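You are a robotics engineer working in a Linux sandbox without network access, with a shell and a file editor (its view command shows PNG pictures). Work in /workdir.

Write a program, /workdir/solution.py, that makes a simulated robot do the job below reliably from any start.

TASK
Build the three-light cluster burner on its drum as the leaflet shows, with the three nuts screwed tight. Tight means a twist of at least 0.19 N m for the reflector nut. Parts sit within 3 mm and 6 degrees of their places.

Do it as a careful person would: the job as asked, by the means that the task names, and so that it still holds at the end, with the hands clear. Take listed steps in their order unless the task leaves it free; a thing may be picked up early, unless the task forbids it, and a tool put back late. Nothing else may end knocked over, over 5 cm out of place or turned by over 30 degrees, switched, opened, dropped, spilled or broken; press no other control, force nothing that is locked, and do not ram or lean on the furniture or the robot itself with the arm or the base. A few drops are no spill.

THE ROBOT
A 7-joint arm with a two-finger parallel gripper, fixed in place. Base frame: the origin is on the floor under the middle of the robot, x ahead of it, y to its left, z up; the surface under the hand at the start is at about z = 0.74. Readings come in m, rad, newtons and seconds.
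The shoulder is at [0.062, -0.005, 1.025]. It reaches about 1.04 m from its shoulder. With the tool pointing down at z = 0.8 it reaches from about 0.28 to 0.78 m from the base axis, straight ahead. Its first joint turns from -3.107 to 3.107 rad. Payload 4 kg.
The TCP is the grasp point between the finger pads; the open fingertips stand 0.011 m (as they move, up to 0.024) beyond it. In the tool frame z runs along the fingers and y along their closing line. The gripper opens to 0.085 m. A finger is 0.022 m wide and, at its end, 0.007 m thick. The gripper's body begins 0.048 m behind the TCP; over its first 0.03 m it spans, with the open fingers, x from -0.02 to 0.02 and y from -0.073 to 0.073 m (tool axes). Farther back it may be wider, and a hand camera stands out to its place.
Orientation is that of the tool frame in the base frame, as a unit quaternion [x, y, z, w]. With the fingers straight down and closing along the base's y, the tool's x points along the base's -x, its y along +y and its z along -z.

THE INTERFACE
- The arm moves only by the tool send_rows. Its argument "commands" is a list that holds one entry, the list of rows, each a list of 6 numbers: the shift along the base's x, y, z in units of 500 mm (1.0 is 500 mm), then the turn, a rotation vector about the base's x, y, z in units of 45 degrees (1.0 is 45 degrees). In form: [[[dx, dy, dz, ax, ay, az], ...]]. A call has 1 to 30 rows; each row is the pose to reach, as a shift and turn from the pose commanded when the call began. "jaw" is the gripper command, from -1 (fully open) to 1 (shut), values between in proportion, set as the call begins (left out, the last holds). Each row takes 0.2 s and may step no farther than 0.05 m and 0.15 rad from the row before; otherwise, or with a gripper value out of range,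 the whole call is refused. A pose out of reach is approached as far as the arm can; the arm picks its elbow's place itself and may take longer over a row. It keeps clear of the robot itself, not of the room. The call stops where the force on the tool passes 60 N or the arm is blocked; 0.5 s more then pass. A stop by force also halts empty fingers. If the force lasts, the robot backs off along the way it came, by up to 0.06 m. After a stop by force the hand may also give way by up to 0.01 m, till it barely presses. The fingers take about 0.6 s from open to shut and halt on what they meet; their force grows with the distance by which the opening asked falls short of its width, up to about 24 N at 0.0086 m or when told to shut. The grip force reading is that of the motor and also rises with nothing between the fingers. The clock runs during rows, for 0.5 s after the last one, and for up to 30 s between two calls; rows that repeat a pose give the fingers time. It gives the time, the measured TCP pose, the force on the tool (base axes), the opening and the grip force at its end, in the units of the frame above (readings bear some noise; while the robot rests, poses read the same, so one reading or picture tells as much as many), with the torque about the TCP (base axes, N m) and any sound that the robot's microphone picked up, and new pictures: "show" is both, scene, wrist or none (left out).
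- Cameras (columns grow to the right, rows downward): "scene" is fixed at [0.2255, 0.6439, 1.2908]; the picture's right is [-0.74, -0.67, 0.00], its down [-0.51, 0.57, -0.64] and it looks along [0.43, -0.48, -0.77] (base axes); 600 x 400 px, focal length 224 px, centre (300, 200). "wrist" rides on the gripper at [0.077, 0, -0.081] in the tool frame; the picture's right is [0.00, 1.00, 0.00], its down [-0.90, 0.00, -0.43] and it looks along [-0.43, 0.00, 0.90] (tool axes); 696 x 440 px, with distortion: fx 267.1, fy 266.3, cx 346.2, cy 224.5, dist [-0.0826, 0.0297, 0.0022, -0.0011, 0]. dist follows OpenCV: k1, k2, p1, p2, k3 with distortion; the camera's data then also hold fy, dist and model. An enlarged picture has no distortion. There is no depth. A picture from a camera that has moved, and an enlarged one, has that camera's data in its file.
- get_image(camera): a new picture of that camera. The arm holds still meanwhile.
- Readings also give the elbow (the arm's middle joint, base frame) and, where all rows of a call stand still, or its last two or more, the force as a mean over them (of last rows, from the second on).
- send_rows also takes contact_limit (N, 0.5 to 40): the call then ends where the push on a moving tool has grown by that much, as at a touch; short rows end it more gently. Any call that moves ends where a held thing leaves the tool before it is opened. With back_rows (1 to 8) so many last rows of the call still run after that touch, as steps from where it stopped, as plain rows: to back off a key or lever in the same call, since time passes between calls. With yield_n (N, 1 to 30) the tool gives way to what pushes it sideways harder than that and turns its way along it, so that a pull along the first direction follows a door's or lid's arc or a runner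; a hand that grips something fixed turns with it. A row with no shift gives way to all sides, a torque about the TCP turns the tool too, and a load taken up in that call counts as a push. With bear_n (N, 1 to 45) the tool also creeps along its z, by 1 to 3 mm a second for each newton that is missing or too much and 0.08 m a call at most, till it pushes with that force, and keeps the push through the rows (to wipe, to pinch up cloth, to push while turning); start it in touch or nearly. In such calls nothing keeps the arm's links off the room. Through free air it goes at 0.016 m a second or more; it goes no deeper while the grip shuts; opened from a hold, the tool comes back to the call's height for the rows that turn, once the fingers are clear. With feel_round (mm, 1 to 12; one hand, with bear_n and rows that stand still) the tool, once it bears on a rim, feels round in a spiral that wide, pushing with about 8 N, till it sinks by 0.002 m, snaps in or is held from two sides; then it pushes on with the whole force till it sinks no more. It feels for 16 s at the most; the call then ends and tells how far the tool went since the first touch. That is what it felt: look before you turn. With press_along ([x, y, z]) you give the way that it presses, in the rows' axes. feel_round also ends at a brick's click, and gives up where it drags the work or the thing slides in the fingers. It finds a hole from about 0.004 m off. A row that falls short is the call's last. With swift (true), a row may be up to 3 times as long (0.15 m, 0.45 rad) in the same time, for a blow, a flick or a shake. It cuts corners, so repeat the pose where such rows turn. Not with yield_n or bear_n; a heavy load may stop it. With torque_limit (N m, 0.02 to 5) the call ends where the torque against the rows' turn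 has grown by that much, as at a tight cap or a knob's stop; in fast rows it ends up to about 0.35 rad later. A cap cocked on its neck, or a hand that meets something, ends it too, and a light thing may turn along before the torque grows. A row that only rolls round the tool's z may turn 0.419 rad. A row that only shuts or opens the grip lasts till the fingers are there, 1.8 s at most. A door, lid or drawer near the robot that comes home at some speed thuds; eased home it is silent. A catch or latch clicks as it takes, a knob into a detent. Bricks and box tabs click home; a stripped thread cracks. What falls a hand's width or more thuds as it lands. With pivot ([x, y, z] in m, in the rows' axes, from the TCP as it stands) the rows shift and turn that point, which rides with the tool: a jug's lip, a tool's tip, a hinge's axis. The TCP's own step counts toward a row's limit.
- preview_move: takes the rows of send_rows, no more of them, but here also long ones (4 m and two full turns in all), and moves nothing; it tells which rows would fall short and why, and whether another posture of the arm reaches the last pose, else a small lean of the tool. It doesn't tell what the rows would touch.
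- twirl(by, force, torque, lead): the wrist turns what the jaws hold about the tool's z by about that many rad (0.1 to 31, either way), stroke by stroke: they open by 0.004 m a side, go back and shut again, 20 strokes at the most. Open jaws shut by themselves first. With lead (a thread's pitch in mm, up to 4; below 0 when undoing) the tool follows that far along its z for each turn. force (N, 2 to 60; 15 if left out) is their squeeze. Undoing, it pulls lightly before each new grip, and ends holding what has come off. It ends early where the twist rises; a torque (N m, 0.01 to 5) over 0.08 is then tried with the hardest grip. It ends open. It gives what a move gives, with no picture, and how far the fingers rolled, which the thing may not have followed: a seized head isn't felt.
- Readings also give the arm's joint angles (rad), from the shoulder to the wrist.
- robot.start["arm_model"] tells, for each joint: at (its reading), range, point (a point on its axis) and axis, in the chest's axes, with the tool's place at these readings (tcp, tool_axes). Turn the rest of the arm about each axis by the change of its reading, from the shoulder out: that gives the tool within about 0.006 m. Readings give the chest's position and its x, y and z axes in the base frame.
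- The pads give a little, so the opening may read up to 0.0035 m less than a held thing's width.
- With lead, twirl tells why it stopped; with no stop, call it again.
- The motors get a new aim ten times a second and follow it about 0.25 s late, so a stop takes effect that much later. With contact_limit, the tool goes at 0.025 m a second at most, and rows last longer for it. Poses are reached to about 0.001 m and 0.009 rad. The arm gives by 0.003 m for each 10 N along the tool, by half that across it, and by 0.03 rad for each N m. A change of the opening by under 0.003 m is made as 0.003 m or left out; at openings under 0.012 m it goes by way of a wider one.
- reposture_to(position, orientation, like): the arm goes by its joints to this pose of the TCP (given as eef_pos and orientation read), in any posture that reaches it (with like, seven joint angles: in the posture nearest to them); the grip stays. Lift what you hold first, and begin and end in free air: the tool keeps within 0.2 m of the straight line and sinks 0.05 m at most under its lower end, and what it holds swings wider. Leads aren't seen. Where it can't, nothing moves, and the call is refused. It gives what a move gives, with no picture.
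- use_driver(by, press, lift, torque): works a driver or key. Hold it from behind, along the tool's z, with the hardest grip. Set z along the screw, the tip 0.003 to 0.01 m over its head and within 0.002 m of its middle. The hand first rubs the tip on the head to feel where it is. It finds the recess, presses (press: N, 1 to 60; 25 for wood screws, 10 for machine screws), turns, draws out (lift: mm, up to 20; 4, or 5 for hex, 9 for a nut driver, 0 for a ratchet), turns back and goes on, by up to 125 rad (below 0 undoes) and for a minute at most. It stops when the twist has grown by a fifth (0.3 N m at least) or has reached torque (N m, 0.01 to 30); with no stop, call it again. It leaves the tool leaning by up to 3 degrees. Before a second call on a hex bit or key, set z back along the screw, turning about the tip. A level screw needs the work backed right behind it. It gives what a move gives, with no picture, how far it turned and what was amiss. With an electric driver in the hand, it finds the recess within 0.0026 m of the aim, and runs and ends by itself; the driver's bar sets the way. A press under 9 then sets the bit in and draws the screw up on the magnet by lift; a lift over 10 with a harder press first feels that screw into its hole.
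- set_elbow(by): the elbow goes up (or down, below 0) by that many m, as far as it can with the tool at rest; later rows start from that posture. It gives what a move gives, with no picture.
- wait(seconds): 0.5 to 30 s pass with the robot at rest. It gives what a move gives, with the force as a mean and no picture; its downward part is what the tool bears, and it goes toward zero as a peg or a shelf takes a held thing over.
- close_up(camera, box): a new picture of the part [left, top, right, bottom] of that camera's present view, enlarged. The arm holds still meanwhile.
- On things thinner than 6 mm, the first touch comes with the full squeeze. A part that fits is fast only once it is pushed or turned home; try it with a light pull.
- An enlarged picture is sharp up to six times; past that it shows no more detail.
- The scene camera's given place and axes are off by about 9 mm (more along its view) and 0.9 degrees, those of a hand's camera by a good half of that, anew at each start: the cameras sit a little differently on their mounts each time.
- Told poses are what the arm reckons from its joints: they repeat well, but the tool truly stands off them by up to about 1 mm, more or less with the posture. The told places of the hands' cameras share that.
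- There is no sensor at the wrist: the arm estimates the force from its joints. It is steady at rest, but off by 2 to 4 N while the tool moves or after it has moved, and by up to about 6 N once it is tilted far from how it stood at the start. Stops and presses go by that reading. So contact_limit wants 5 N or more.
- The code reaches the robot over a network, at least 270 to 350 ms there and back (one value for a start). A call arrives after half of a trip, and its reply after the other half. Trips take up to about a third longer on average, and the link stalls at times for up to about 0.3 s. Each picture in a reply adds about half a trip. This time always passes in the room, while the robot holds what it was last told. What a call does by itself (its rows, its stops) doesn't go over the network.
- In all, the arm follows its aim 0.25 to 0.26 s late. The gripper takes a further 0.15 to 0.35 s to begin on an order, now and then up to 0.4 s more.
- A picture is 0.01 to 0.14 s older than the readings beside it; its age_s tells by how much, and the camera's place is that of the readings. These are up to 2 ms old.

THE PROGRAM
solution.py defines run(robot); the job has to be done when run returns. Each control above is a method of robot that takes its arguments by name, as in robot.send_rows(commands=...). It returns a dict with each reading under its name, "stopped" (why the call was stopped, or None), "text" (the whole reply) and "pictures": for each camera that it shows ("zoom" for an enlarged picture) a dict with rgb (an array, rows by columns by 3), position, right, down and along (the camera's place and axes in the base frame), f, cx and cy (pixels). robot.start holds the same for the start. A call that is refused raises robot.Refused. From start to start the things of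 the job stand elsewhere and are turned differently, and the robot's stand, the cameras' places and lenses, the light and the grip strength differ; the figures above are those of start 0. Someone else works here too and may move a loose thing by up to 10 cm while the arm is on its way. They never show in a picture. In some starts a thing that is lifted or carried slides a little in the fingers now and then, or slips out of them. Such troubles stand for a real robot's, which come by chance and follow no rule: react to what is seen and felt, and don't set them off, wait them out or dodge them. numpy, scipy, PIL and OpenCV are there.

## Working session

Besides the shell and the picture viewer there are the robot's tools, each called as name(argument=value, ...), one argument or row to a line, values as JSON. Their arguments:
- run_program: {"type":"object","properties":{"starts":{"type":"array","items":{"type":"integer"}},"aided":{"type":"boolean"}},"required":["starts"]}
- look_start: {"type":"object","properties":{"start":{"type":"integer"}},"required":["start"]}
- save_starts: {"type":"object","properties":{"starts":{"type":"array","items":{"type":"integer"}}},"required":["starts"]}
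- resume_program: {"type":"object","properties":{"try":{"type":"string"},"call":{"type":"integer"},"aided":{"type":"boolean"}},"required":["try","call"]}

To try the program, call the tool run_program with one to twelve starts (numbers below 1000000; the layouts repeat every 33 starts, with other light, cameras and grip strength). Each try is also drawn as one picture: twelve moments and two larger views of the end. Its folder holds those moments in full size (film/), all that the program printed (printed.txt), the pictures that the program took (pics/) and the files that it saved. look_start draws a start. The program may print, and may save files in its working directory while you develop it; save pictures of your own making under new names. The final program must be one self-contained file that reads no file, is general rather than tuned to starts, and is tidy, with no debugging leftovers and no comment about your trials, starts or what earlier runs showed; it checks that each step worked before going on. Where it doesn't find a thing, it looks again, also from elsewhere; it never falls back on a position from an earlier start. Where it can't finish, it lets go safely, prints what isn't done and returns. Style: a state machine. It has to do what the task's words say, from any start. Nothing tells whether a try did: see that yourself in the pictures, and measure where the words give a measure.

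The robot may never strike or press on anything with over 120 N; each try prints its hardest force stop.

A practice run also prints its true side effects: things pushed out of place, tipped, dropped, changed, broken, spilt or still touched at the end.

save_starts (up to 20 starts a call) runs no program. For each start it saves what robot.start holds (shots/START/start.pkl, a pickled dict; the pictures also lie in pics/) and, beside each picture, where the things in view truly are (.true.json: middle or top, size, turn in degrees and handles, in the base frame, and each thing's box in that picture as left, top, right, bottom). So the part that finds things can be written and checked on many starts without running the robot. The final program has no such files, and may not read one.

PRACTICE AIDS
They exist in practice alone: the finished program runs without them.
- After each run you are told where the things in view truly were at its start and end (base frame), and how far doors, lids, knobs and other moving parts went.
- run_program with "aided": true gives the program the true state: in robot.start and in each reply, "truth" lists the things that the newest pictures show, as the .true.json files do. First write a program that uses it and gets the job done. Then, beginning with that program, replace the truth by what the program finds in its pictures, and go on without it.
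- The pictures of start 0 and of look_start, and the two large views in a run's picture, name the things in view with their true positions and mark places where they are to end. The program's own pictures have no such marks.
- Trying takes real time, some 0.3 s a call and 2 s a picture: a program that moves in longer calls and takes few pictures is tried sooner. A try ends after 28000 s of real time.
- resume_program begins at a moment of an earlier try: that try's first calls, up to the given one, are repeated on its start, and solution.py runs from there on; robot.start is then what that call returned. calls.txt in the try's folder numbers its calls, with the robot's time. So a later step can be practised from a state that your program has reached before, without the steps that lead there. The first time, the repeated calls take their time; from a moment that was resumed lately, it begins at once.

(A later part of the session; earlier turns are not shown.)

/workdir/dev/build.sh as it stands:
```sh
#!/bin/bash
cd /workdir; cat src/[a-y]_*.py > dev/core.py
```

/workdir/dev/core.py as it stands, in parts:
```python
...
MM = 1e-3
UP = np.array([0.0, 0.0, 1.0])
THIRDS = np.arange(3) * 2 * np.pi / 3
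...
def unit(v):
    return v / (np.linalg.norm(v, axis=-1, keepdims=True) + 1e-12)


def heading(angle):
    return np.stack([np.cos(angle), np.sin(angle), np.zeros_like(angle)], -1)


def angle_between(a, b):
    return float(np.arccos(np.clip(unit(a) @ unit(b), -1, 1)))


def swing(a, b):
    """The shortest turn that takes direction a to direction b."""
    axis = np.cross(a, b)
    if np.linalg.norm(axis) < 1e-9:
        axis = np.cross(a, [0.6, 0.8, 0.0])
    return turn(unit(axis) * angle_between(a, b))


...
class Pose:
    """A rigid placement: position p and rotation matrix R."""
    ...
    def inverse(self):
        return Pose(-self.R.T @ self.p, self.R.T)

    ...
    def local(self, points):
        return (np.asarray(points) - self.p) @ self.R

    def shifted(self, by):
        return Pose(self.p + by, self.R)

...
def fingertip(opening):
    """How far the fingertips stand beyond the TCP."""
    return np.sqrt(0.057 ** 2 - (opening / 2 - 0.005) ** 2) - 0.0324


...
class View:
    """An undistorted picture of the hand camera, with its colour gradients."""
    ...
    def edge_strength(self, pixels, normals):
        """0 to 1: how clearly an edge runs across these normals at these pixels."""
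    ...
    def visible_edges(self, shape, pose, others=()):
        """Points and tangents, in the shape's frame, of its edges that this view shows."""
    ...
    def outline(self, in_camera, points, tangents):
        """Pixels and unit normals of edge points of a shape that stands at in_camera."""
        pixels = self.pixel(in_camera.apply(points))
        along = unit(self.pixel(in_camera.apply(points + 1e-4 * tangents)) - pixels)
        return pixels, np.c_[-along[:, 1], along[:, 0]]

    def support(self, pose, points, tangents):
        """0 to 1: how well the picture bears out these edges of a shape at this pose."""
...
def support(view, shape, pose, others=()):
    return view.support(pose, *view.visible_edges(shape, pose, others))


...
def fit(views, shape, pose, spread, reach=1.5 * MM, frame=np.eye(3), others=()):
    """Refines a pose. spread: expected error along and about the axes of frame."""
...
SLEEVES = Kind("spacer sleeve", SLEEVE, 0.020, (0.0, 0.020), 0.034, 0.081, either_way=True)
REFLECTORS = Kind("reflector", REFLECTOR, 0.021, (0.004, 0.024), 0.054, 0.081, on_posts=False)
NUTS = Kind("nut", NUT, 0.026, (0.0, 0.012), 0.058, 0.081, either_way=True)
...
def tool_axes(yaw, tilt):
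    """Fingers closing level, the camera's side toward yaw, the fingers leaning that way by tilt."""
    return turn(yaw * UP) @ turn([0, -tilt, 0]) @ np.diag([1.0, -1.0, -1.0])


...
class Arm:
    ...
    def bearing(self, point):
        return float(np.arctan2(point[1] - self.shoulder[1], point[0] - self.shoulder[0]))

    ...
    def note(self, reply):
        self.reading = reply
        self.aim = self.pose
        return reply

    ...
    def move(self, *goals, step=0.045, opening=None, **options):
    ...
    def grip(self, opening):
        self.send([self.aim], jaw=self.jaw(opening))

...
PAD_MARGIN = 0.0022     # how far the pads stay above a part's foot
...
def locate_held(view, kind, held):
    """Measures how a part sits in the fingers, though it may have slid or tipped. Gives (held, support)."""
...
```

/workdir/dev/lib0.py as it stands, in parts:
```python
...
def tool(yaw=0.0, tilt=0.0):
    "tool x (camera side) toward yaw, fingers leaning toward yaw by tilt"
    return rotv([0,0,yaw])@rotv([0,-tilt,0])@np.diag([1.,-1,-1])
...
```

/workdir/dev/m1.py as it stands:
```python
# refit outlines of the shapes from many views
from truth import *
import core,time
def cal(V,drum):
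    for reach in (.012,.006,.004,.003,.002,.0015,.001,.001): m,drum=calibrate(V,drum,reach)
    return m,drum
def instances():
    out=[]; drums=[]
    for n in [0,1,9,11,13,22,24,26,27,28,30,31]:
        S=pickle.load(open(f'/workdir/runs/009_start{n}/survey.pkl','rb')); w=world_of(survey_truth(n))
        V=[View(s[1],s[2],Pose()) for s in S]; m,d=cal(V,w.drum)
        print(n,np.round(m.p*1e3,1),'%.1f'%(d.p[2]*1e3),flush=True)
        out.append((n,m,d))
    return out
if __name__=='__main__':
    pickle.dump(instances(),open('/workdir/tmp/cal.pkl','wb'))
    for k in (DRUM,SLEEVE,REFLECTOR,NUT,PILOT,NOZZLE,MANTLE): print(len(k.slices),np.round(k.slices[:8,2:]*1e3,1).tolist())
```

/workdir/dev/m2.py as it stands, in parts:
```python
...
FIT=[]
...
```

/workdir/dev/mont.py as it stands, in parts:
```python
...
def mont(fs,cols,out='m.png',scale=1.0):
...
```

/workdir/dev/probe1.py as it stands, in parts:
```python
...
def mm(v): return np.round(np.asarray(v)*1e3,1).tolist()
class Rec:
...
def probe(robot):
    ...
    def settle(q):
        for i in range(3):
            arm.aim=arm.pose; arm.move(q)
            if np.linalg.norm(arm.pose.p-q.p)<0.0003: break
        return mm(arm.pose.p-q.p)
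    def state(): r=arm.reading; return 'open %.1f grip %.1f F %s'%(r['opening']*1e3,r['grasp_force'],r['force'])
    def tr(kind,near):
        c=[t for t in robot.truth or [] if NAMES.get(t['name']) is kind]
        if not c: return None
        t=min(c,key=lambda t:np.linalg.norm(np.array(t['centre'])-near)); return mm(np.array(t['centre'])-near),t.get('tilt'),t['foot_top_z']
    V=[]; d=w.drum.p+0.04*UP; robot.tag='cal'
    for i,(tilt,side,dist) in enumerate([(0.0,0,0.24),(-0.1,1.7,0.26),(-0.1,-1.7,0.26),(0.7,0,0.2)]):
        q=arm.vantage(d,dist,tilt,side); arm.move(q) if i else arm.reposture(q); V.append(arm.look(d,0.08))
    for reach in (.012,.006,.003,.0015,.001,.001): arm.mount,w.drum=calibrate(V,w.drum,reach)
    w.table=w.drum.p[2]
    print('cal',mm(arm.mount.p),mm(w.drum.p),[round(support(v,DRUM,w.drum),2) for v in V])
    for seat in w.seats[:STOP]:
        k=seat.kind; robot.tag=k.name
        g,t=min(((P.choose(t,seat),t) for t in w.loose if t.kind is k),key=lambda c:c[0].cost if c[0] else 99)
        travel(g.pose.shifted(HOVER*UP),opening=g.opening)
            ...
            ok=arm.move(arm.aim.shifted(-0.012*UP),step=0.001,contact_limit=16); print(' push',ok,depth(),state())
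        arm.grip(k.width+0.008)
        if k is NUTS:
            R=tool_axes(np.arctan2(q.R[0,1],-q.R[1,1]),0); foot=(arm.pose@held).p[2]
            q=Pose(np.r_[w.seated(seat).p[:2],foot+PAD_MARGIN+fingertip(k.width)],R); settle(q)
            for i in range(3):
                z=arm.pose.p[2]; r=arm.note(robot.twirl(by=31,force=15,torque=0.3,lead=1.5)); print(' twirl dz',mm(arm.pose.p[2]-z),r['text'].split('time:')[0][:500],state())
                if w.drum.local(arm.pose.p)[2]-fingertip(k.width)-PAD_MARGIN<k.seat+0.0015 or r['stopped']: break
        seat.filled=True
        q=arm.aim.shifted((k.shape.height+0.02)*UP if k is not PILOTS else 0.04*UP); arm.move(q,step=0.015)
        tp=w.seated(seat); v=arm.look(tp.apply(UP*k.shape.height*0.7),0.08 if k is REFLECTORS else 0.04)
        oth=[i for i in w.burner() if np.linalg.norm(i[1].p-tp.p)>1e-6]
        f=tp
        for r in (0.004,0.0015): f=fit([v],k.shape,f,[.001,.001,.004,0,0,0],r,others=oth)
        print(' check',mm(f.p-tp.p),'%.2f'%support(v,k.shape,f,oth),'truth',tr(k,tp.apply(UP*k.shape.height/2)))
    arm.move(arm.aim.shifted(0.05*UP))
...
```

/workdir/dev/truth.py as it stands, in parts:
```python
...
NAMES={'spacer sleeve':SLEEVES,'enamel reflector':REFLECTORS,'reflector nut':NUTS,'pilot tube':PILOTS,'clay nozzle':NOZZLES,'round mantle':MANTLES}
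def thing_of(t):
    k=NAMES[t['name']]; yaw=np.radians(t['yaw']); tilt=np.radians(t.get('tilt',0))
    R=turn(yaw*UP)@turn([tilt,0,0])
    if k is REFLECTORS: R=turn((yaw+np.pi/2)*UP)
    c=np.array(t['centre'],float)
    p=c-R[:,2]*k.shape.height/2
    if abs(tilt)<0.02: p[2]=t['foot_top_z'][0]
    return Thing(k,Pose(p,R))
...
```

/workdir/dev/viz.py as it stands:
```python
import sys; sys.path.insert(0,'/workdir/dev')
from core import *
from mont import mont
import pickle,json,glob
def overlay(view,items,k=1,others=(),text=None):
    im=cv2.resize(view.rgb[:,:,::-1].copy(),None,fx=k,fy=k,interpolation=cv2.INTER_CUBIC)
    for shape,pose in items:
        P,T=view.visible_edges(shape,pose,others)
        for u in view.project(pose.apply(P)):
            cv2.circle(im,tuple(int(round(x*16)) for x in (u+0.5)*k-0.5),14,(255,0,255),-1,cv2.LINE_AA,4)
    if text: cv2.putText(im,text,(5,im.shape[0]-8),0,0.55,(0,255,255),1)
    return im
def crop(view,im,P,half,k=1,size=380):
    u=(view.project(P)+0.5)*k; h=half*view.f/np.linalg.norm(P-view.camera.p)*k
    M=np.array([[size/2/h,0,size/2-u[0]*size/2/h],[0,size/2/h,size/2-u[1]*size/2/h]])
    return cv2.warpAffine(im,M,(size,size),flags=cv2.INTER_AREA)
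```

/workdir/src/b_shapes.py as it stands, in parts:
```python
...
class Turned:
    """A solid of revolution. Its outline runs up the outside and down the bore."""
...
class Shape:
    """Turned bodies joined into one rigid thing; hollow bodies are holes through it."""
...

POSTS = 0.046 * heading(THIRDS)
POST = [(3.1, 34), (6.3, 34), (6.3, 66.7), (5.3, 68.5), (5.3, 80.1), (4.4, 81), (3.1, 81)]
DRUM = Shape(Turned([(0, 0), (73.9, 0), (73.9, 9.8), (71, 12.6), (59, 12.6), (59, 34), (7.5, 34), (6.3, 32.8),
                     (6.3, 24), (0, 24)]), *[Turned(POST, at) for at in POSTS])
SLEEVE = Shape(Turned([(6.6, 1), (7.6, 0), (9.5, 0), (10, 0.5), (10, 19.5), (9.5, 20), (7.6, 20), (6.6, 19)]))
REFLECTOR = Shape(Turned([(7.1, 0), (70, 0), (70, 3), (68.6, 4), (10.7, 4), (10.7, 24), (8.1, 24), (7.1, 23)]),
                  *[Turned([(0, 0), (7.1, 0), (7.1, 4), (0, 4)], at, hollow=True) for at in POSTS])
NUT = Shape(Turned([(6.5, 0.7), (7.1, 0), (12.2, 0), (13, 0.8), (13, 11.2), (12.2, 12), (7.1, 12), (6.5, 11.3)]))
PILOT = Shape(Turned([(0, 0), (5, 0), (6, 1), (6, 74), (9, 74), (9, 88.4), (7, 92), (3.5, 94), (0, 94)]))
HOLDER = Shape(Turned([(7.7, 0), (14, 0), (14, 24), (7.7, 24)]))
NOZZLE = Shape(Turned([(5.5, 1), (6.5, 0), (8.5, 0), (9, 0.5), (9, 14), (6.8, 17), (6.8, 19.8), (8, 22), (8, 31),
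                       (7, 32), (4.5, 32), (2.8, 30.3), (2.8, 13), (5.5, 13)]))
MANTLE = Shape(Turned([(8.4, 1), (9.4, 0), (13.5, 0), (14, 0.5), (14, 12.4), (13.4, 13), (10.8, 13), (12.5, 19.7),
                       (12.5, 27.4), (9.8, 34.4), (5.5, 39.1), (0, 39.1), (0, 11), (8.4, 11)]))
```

View /workdir/tmp/m.png

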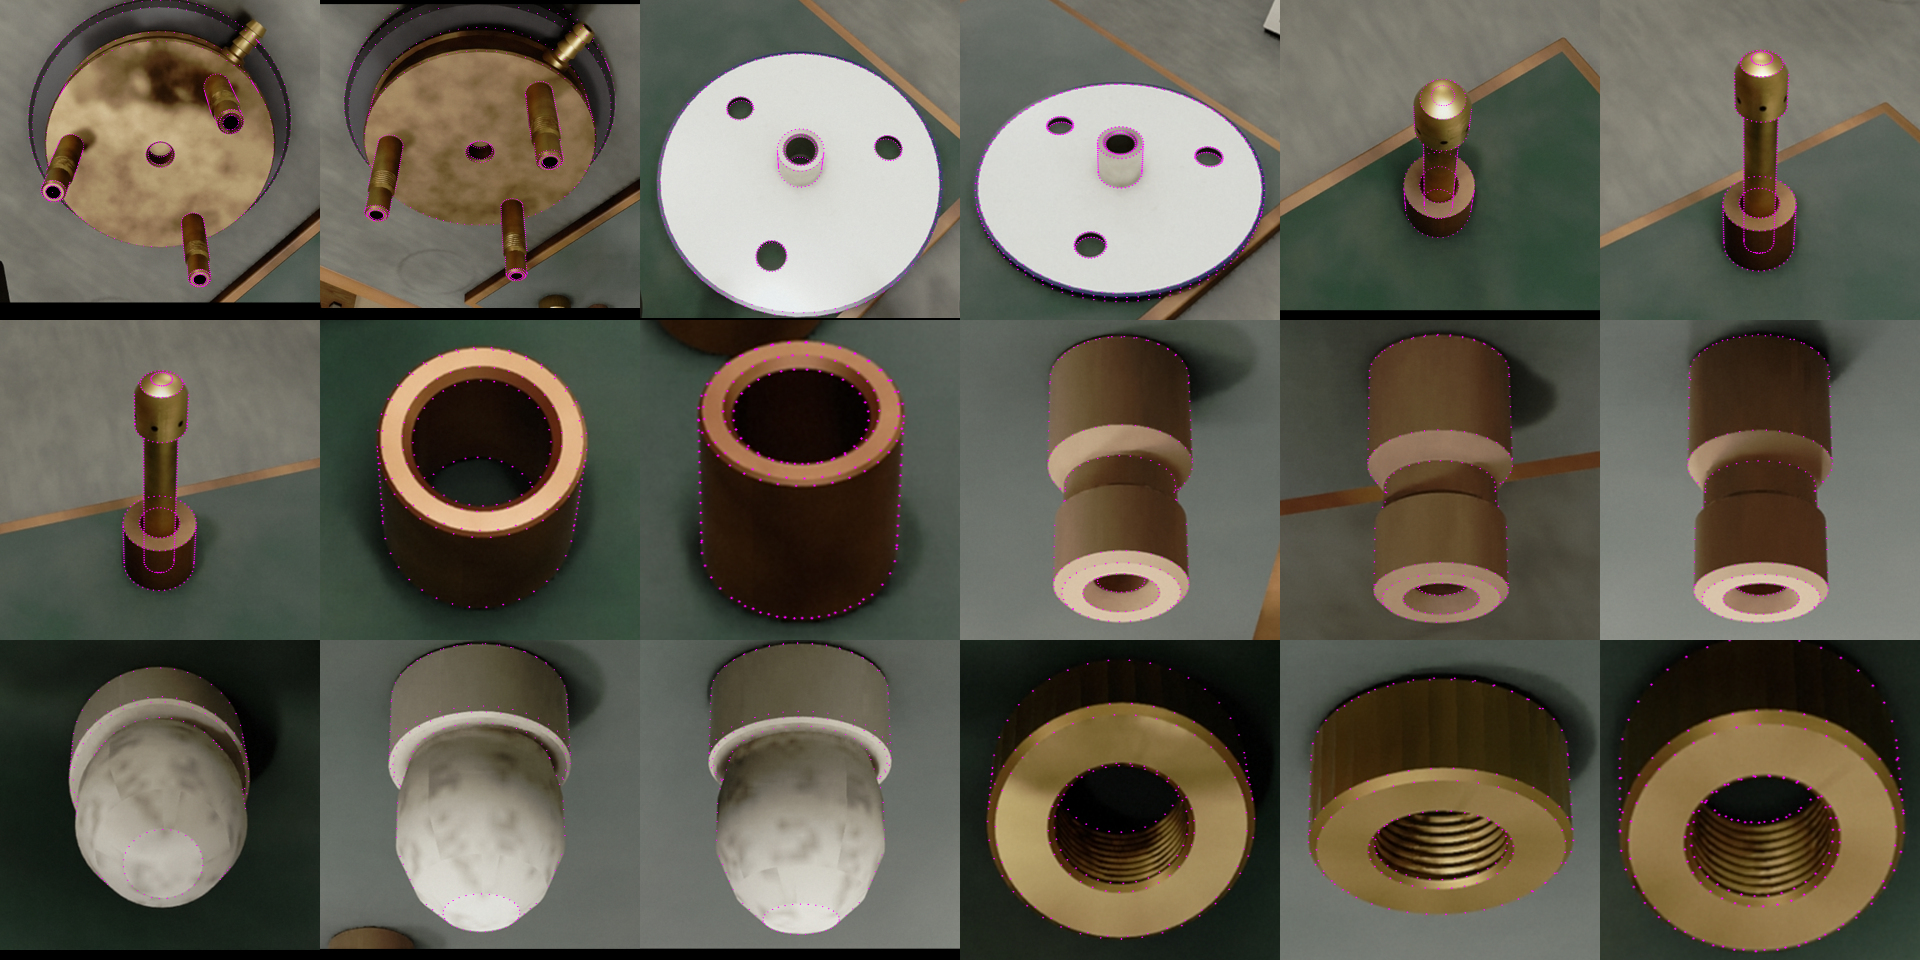

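```bash
cd /workdir/dev && cat > m3.py <<'E'
from m2 import *
def refine(name,s0,make,p0,lim=0.6):
    p=dict(p0); F=[[v,pose,oth] for s,v,pose,oth in FIT if s is s0 and support(v,s,pose,oth)>0.3][:7]
    def score(p):
        s=make(NS(p)); t=0
        for v,pose,oth in F:
            P,T=v.visible_edges(s,pose,oth); u,n=v.outline(v.camera.inverse()@pose,P,T)
            e=v.edge_strength(u[:,None],n[:,None]); t+=(e**3).mean()
        return t/len(F)
    for st in (0.2,0.1,0.05):
        for rep in range(2):
            s=make(NS(p))
            for f in F: f[1]=fit([f[0]],s,f[1],[.001,.001,0.0002,0,0,0.01],others=f[2],reach=0.0007)
            b=score(p)
            for k in p:
                for sg in (1,-1):
                    while abs(p[k]+sg*st-p0[k])<=lim:
                        q=dict(p); q[k]+=sg*st; x=score(q)
                        if x>b+0.001: p,b=q,x
                        else: break
    print(name,{k:round(v,2) for k,v in p.items()},round(b,3),flush=True)
class NS(dict): __getattr__=dict.__getitem__
if sys.argv[1]=='a':
    refine('sleeve',SLEEVE,lambda p:Shape(Turned([(p.b,p.c),(p.m,0),(p.t,0),(p.r,p.o),(p.r,20-p.o),(p.t,20),(p.m,20),(p.b,20-p.c)])),dict(b=6.6,c=1,m=7.6,t=9.5,r=10,o=.5))
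    refine('nut',NUT,lambda p:Shape(Turned([(p.b,p.c),(p.m,0),(p.t,0),(p.r,p.o),(p.r,12-p.o),(p.t,12),(p.m,12),(p.b,12-p.c)])),dict(b=6.5,c=.7,m=7.1,t=12.2,r=13,o=.8))
    refine('nozzle',NOZZLE,lambda p:Shape(Turned([(5.5,1),(6.5,0),(p.r-.5,0),(p.r,.5),(p.r,p.h1),(p.w,p.h2),(p.w,p.h3),(p.u,p.h4),(p.u,p.h5),(p.t,32),(p.m,32),(p.b,p.h6),(p.b,13),(5.5,13)])),dict(r=9,h1=14,w=6.8,h2=17,h3=19.8,u=8,h4=22,h5=31,t=7,m=4.5,b=2.8,h6=30.3))
    refine('mantle',MANTLE,lambda p:Shape(Turned([(8.4,1),(9.4,0),(p.r-.5,0),(p.r,.5),(p.r,p.h1),(p.t,p.h2),(p.m,p.h2),(p.m-.01,p.h2-2),(p.a,15.5),(p.b,19.7),(p.c,27.4),(p.d,31.5),(p.e,34.8),(p.f,37.6),(p.g,39.2),(0,40),(0,11),(8.4,11)])),dict(r=14,h1=12.4,t=13.4,h2=13,m=11.6,a=11.5,b=12.5,c=12.5,d=11.1,e=9.6,f=7,g=4),lim=1)
else:
    refine('pilot',PILOT,lambda p:Shape(Turned([(0,0),(5,0),(p.s,1),(p.s,p.h1),(p.r,p.h1),(p.r,p.h2),(p.a,p.h3),(p.b,p.h4),(0,p.h4)])),dict(s=6,h1=74,r=9,h2=88.4,a=7,h3=92,b=3.5,h4=94),lim=1.2)
    refine('refl',REFLECTOR,lambda p:Shape(Turned([(p.b,0),(p.r,0),(p.r,p.h1),(p.t,p.h2),(p.u,p.h2),(p.u,24),(p.m,24),(p.b,23)]),*[Turned([(0,0),(p.o,0),(p.o,p.h2),(0,p.h2)],at,hollow=True) for at in POSTS]),dict(b=7.1,r=70,h1=3,t=68.6,h2=4,u=10.7,m=8.1,o=7.1),lim=1)
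    refine('drum',DRUM,lambda p:Shape(Turned([(0,0),(p.r,0),(p.r,p.h1),(p.r2,p.h2),(p.r3,p.h2),(p.r3,34),(p.m,34),(p.b,32.8),(p.b,p.h3),(0,p.h3)]),*[Turned([(p.i,34),(p.p,34),(p.p,p.h4),(p.q,p.h5),(p.q,p.h6-.9),(p.t,p.h6),(p.i,p.h6)],at*p.k/46) for at in POSTS]),dict(r=73.9,h1=9.8,r2=71,h2=12.6,r3=59,m=7.5,b=6.3,h3=24,i=3.1,p=6.3,h4=66.7,q=5.3,h5=68.5,h6=81,t=4.4,k=46),lim=1)
E
(python3 m3.py a > ../tmp/a.txt 2>&1 & python3 m3.py b > ../tmp/b.txt 2>&1; wait; cat ../tmp/a.txt ../tmp/b.txt)
```

```text
sleeve {'b': 6.7, 'c': 1, 'm': 7.6, 't': 9.6, 'r': 9.85, 'o': 0.5} 0.552
nut {'b': 6.6, 'c': 0.7, 'm': 7.15, 't': 12.2, 'r': 13, 'o': 0.8} 0.47
nozzle {'r': 9, 'h1': 14, 'w': 6.95, 'h2': 17, 'h3': 19.8, 'u': 8, 'h4': 22, 'h5': 30.95, 't': 7, 'm': 4.5, 'b': 2.8, 'h6': 30.3} 0.389
mantle {'r': 14, 'h1': 13.3, 't': 13.4, 'h2': 13.4, 'm': 11.1, 'a': 11.4, 'b': 12.5, 'c': 12.6, 'd': 11.1, 'e': 9.6, 'f': 7, 'g': 4} 0.531
pilot {'s': 5.9, 'h1': 74, 'r': 9, 'h2': 88.4, 'a': 7.0, 'h3': 92, 'b': 3.5, 'h4': 93.8} 0.439
refl {'b': 7.1, 'r': 70, 'h1': 3, 't': 68.5, 'h2': 4, 'u': 10.5, 'm': 7.9, 'o': 6.7} 0.529
drum {'r': 73.9, 'h1': 9.8, 'r2': 71, 'h2': 12.6, 'r3': 59, 'm': 7.5, 'b': 6.3, 'h3': 24, 'i': 3.1, 'p': 6.2, 'h4': 66.7, 'q': 5.3, 'h5': 68.5, 'h6': 81, 't': 4.4, 'k': 46} 0.528
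```

```bash
cd /workdir && python3 - <<'E'
p='/workdir/src/b_shapes.py'; s=open(p).read()
i=s.index('POSTS = ')
s=s[:i]+'''POSTS = 0.046 * heading(THIRDS)
POST = [(3.1, 34), (6.2, 34), (6.2, 66.7), (5.3, 68.5), (5.3, 80.1), (4.4, 81), (3.1, 81)]
DRUM = Shape(Turned([(0, 0), (73.9, 0), (73.9, 9.8), (71, 12.6), (59, 12.6), (59, 34), (7.5, 34), (6.3, 32.8),
                     (6.3, 24), (0, 24)]), *[Turned(POST, at) for at in POSTS])
SLEEVE = Shape(Turned([(6.7, 1), (7.65, 0), (9.6, 0), (10, 0.5), (10, 19.5), (9.6, 20), (7.65, 20), (6.7, 19)]))
REFLECTOR = Shape(Turned([(7.1, 0), (70, 0), (70, 3), (68.5, 4), (10.5, 4), (10.5, 24), (7.9, 24), (7.1, 23)]),
                  *[Turned([(0, 0), (6.7, 0), (6.7, 4), (0, 4)], at, hollow=True) for at in POSTS])
NUT = Shape(Turned([(6.6, 0.7), (7.15, 0), (12.2, 0), (13, 0.8), (13, 11.2), (12.2, 12), (7.15, 12), (6.6, 11.3)]))
PILOT = Shape(Turned([(0, 0), (5, 0), (5.9, 1), (5.9, 74), (9, 74), (9, 88.4), (8.3, 90.4), (6.8, 92.1),
                      (3.5, 93.7), (0, 94)]))
HOLDER = Shape(Turned([(7.7, 0), (14, 0), (14, 24), (7.7, 24)]))
NOZZLE = Shape(Turned([(5.5, 1), (6.5, 0), (8.5, 0), (9, 0.5), (9, 14), (6.95, 17), (6.95, 19.8), (8, 22), (8, 31),
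                       (7, 32), (4.5, 32), (2.8, 30.3), (2.8, 13), (5.5, 13)]))
MANTLE = Shape(Turned([(8.4, 1), (9.4, 0), (13.5, 0), (14, 0.5), (14, 12.9), (13.4, 13.4), (11.1, 13.4),
                       (11.4, 15.5), (12.5, 19.7), (12.6, 27.4), (11.1, 31.5), (9.6, 34.8), (7, 37.6), (4, 39.2),
                       (0, 40), (0, 11), (8.4, 11)]))


'''
open(p,'w').write(s)
E
dev/build.sh; cd dev; cat > h1.py <<'E'
from truth import *
D=pickle.load(open('/workdir/runs/010_start9/views.pkl','rb'))
C={n:(m,d) for n,m,d in pickle.load(open('/workdir/tmp/cal.pkl','rb'))}
m,d=C[9]
ims=[]
for i,k in ((5,SLEEVES),(8,SLEEVES),(11,SLEEVES),(14,REFLECTORS),(17,NUTS)):
    v=View(D[i]['pic'],D[i]['opening'],m)
    t=min((thing_of(t) for t in D[i]['truth'] if NAMES.get(t['name']) is k),key=lambda t:np.linalg.norm(t.middle-v.tool.p))
    ray=unit(t.middle-v.camera.p); out=[]
    fr=swing(UP,ray)
    for dd in range(-8,9,2):
        f=t.pose.shifted(ray*dd*MM)
        for r in (.002,.001): f=fit([v],k.shape,f,[r,r,0,0,0,0.0],r,fr)
        out.append(support(v,k.shape,f))
    h,sc=locate_held(v,k,v.tool.inverse()@t.pose); f=v.tool@h
    print(i,np.round(out,2),'fit',np.round((f.p-t.pose.p)*1e3,1),'tilt %.1f'%np.degrees(angle_between(f.axis,UP)),'%.2f'%sc,'y %.1f'%(h.p[1]*1e3))
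    ims.append(crop(v,overlay(v,[(k.shape,f)],2),t.middle,k.shape.radius*1.6,2,size=450))
mont(ims,3,'/workdir/tmp/m.png')
E
python3 h1.py
```

```text
5 [0.35 0.39 0.42 0.52 0.56 0.58 0.5  0.43 0.41] fit [-0.5 -1.3  0.2] tilt 0.6 0.57 y -0.0
8 [0.52 0.54 0.66 0.71 0.73 0.71 0.61 0.54 0.55] fit [-0.2 -0.3  1.3] tilt 0.3 0.72 y -0.1
11 [0.54 0.6  0.7  0.77 0.81 0.82 0.79 0.68 0.57] fit [-1.1 -1.3 -0.3] tilt 0.4 0.81 y -0.2
14 [0.34 0.45 0.61 0.71 0.73 0.68 0.52 0.4  0.35] fit [-0.5 -0.5  1. ] tilt 0.4 0.72 y -0.3
17 [0.41 0.46 0.54 0.64 0.68 0.69 0.64 0.57 0.51] fit [-0.3 -1.5  0.2] tilt 0.3 0.69 y -0.1
```

```bash
cd /workdir && python3 - <<'E'
p='/workdir/dev/probe1.py'; s=open(p).read()
i=s.index("            for i in range(3):\n                z=arm.pose.p[2]"); j=s.index("        seat.filled=True")
s=s[:i]+'''            nn=sum(x.filled for x in w.seats if x.kind is NUTS)
            def foot(): return mm(w.drum.local(arm.pose.p)[2]-fingertip(k.width)-PAD_MARGIN)
            if nn==1:
                b=arm.bearing(q.p)
                for i in range(9):
                    st=Pose(np.r_[q.p[:2],arm.pose.p[2]],tool_axes(b+2.5,0)); arm.move(st,opening=0.034); settle(st); arm.grip(0.0); m0=arm.reading['moment']
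                    rows=[[0,0,-0.0015*a/(2*np.pi)/0.5,0,0,-a/(np.pi/4)] for a in np.linspace(0,5.0,14)[1:]]
                    r=arm.note(robot.send_rows(commands=[rows],torque_limit=0.12))
                    print('  own',i,foot(),'t %.0f'%r['time'],m0,r['moment'],r['force'],np.round(r['joint angles'],1).tolist(),r['stopped'])
                    arm.grip(0.034)
                    if r['stopped']: break
                arm.move(Pose(arm.pose.p,tool_axes(b,0)))
            for i in range(3):
                r=arm.note(robot.twirl(by=31,force=[15,15,8][nn],torque=0.3,lead=1.5)); print(' twirl',foot(),'t %.0f'%r['time'],repr(r['text'][:900]),r['stopped'])
                if 'twist' in r['text'] and foot()<61 or foot()<58.5 or r['stopped']: break
'''+s[j:]
s=s.replace("[(0.0,0,0.24),(-0.1,1.7,0.26),(-0.1,-1.7,0.26),(0.7,0,0.2)]","[(0.0,0,0.34),(-0.1,1.7,0.26),(-0.1,-1.7,0.26),(0.7,0,0.2)]")
open(p,'w').write(s)
p='/workdir/src/g_see.py'; s=open(p).read()
s=s.replace("< 0.6:","< 0.45:")
open(p,'w').write(s)
E
dev/build.sh && cat dev/core.py dev/probe1.py > solution.py && python3 -c "import solution"
```

```text
(no output)
```

run_program(
  starts=[9],
  aided=true,
)

```text
start 9: the program ran to its end; ended at 1119 s after 290 calls; force stops 0; side effects: none; picture: runs/011_start9/film.png
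truly, at the start (base frame, m): cluster drum middle [0.427, 0.469, 0.78], turned 3.0 degrees; spacer sleeve middle [0.378, 0.813, 0.76], turned -86.0 degrees; clay nozzle middle [0.418, 0.113, 0.766], turned 171.0 degrees; round mantle middle [0.404, 0.173, 0.77], turned -107.0 degrees; spacer sleeve middle [0.309, 0.641, 0.76], turned 154.0 degrees; clay nozzle middle [0.382, 0.231, 0.766], turned 143.0 degrees; round mantle middle [0.35, 0.113, 0.77], turned 92.0 degrees; spacer sleeve middle [0.401, 0.745, 0.76], turned 67.0 degrees; clay nozzle middle [0.459, 0.298, 0.766], turned -39.0 degrees; round mantle middle [0.495, 0.123, 0.77], turned 92.0 degrees; enamel reflector middle [0.536, 0.635, 0.762], turned -88.0 degrees; pilot tube middle [0.485, 0.835, 0.797], turned -90.0 degrees; reflector nut middle [0.39, 0.312, 0.756], turned 0.0 degrees; reflector nut middle [0.326, 0.245, 0.756], turned -118.0 degrees; reflector nut middle [0.338, 0.314, 0.756], turned 148.0 degrees; cluster burner parts board middle [0.421, 0.218, 0.745], turned -88.0 degrees
truly, at the end (base frame, m): cluster drum middle [0.427, 0.469, 0.78], turned 2.0 degrees; clay nozzle middle [0.468, 0.445, 0.828], turned -149.0 degrees; round mantle middle [0.469, 0.445, 0.855], turned -112.0 degrees; clay nozzle middle [0.388, 0.441, 0.828], turned 130.0 degrees; round mantle middle [0.388, 0.441, 0.855], turned 130.0 degrees; clay nozzle middle [0.426, 0.512, 0.828], turned -15.0 degrees; round mantle middle [0.426, 0.512, 0.855], turned 127.0 degrees; enamel reflector middle [0.427, 0.466, 0.806], turned -118.0 degrees; pilot tube middle [0.427, 0.466, 0.809], turned -102.0 degrees; reflector nut middle [0.388, 0.441, 0.804], turned 2.0 degrees; reflector nut middle [0.468, 0.444,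 0.804], turned -156.0 degrees; reflector nut middle [0.425, 0.512, 0.804], turned 154.0 degrees; cluster burner parts board middle [0.421, 0.218, 0.745], turned -88.0 degrees; cluster burner leaflet middle [0.762, 0.391, 0.873], turned -98.0 degrees; cluster burner parts board middle [0.445, 0.74, 0.757], turned -90.0 degrees
0.4, 0.6], 0, [0.835, 0.867])
 in [0.5, 0.3, 0.7] False [0.5, 0.2, 78.9] open 17.5 grip 27.8 F [-0.8, -0.7, 0.7] | stopped in row 7: the force on the tool changed by as much as was asked; the commanded pose now lies on the row's line, as far along as the tool got
 push True [0.3, -0.1, 70.8] open 17.5 grip 27.6 F [-1.5, -2.4, 8.7]
 check [0.0, 0.0, 2.8] 0.65 truth ([-0.1, -0.2, 2.2], 0, [0.812, 0.844])
== mantle call 234 found [-0.9, -0.5, 0.0] 0.74 lean -0 j [0.2, 0.6, -0.1, 1.8, 0.1, 0.8, -0.1]
 grasp True [-0.1, -0.9, -0.1] open 27.3 grip 28.0 F [0.1, -0.3, 1.9]
 held [-0.5, 0.7, 0.9] [-0.1  1.2 -0. ] 0.62 drum [-0.1, -0.2, 0.0] 0.53 open 27.3 grip 27.9 F [-0.5, -1.9, -0.4] truth ([0.5, 0.6, 1.2], 0, [0.857, 0.897])
 in [-0.2, 0.1, -0.8] False [0.3, -0.4, 94.0] open 27.3 grip 27.3 F [-0.2, -0.4, 1.5] | stopped in row 11: the force on the tool changed by as much as was asked; the commanded pose now lies on the row's line, as far along as the tool got
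 push True [1.8, -1.1, 93.5] open 27.3 grip 28.2 F [-1.5, -2.7, 16.7]
 check [0.0, 0.5, 2.8] 0.68 truth ([0.5, 0.7, 3.2], 0, [0.835, 0.875])
== mantle call 254 found [-0.5, 0.2, 0.0] 0.75 lean -0 j [0.3, 0.4, -0.1, 2.2, 0.1, 0.5, -0.1]
 grasp True [0.3, 0.1, 0.1] open 27.5 grip 27.9 F [-0.8, -0.4, 1.0]
 held [0.1, -0.1, 0.5] [-0.5  1.5 -0. ] 0.63 drum [-0.4, -1.1, 0.0] 0.63 open 27.5 grip 28.3 F [0.0, -1.8, -0.3] truth ([0.3, 0.7, 0.2], 0, [0.857, 0.897])
 in [0.0, 0.1, -0.0] False [1.0, 0.3, 94.3] open 27.5 grip 27.6 F [0.6, -1.0, 0.9] | stopped in row 11: the force on the tool changed by as much as was asked; the commanded pose now lies on the row's line, as far along as the tool got
 push False [1.0, -0.2, 94.1] open 27.3 grip 28.0 F [0.1, -1.5, 2.4]
 check [0.2, 0.6, 3.6] 0.61 truth ([0.1, 1.2, 3.2], 0, [0.835, 0.875])
== mantle call 273 found [-0.7, 0.2, 0.0] 0.74 lean -0 j [0.4, 0.5, -0.1, 2.0, 0.1, 0.6, -0.1]
 grasp True [-0.6, -0.3, 0.0] open 27.3 grip 28.2 F [-0.7, -1.3, 0.5]
 held [-0.1, -0.3, 0.9] [-0.1  1.   0. ] 0.61 drum [0.3, 1.2, 0.0] 0.55 open 27.3 grip 27.4 F [-0.8, 0.8, 1.4] truth ([1.0, 0.4, 0.8], 0, [0.857, 0.897])
 in [0.7, -0.5, -0.1] False [0.3, -0.5, 94.3] open 27.3 grip 27.8 F [-1.2, -1.4, 1.9] | stopped in row 11: the force on the tool changed by as much as was asked; the commanded pose now lies on the row's line, as far along as the tool got
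 push False [0.8, -1.3, 94.1] open 27.3 grip 28.0 F [-1.4, -0.8, 2.6]
 check [0.5, 0.4, 3.0] 0.66 truth ([1.2, 0.9, 3.2], 0, [0.835, 0.875])
```

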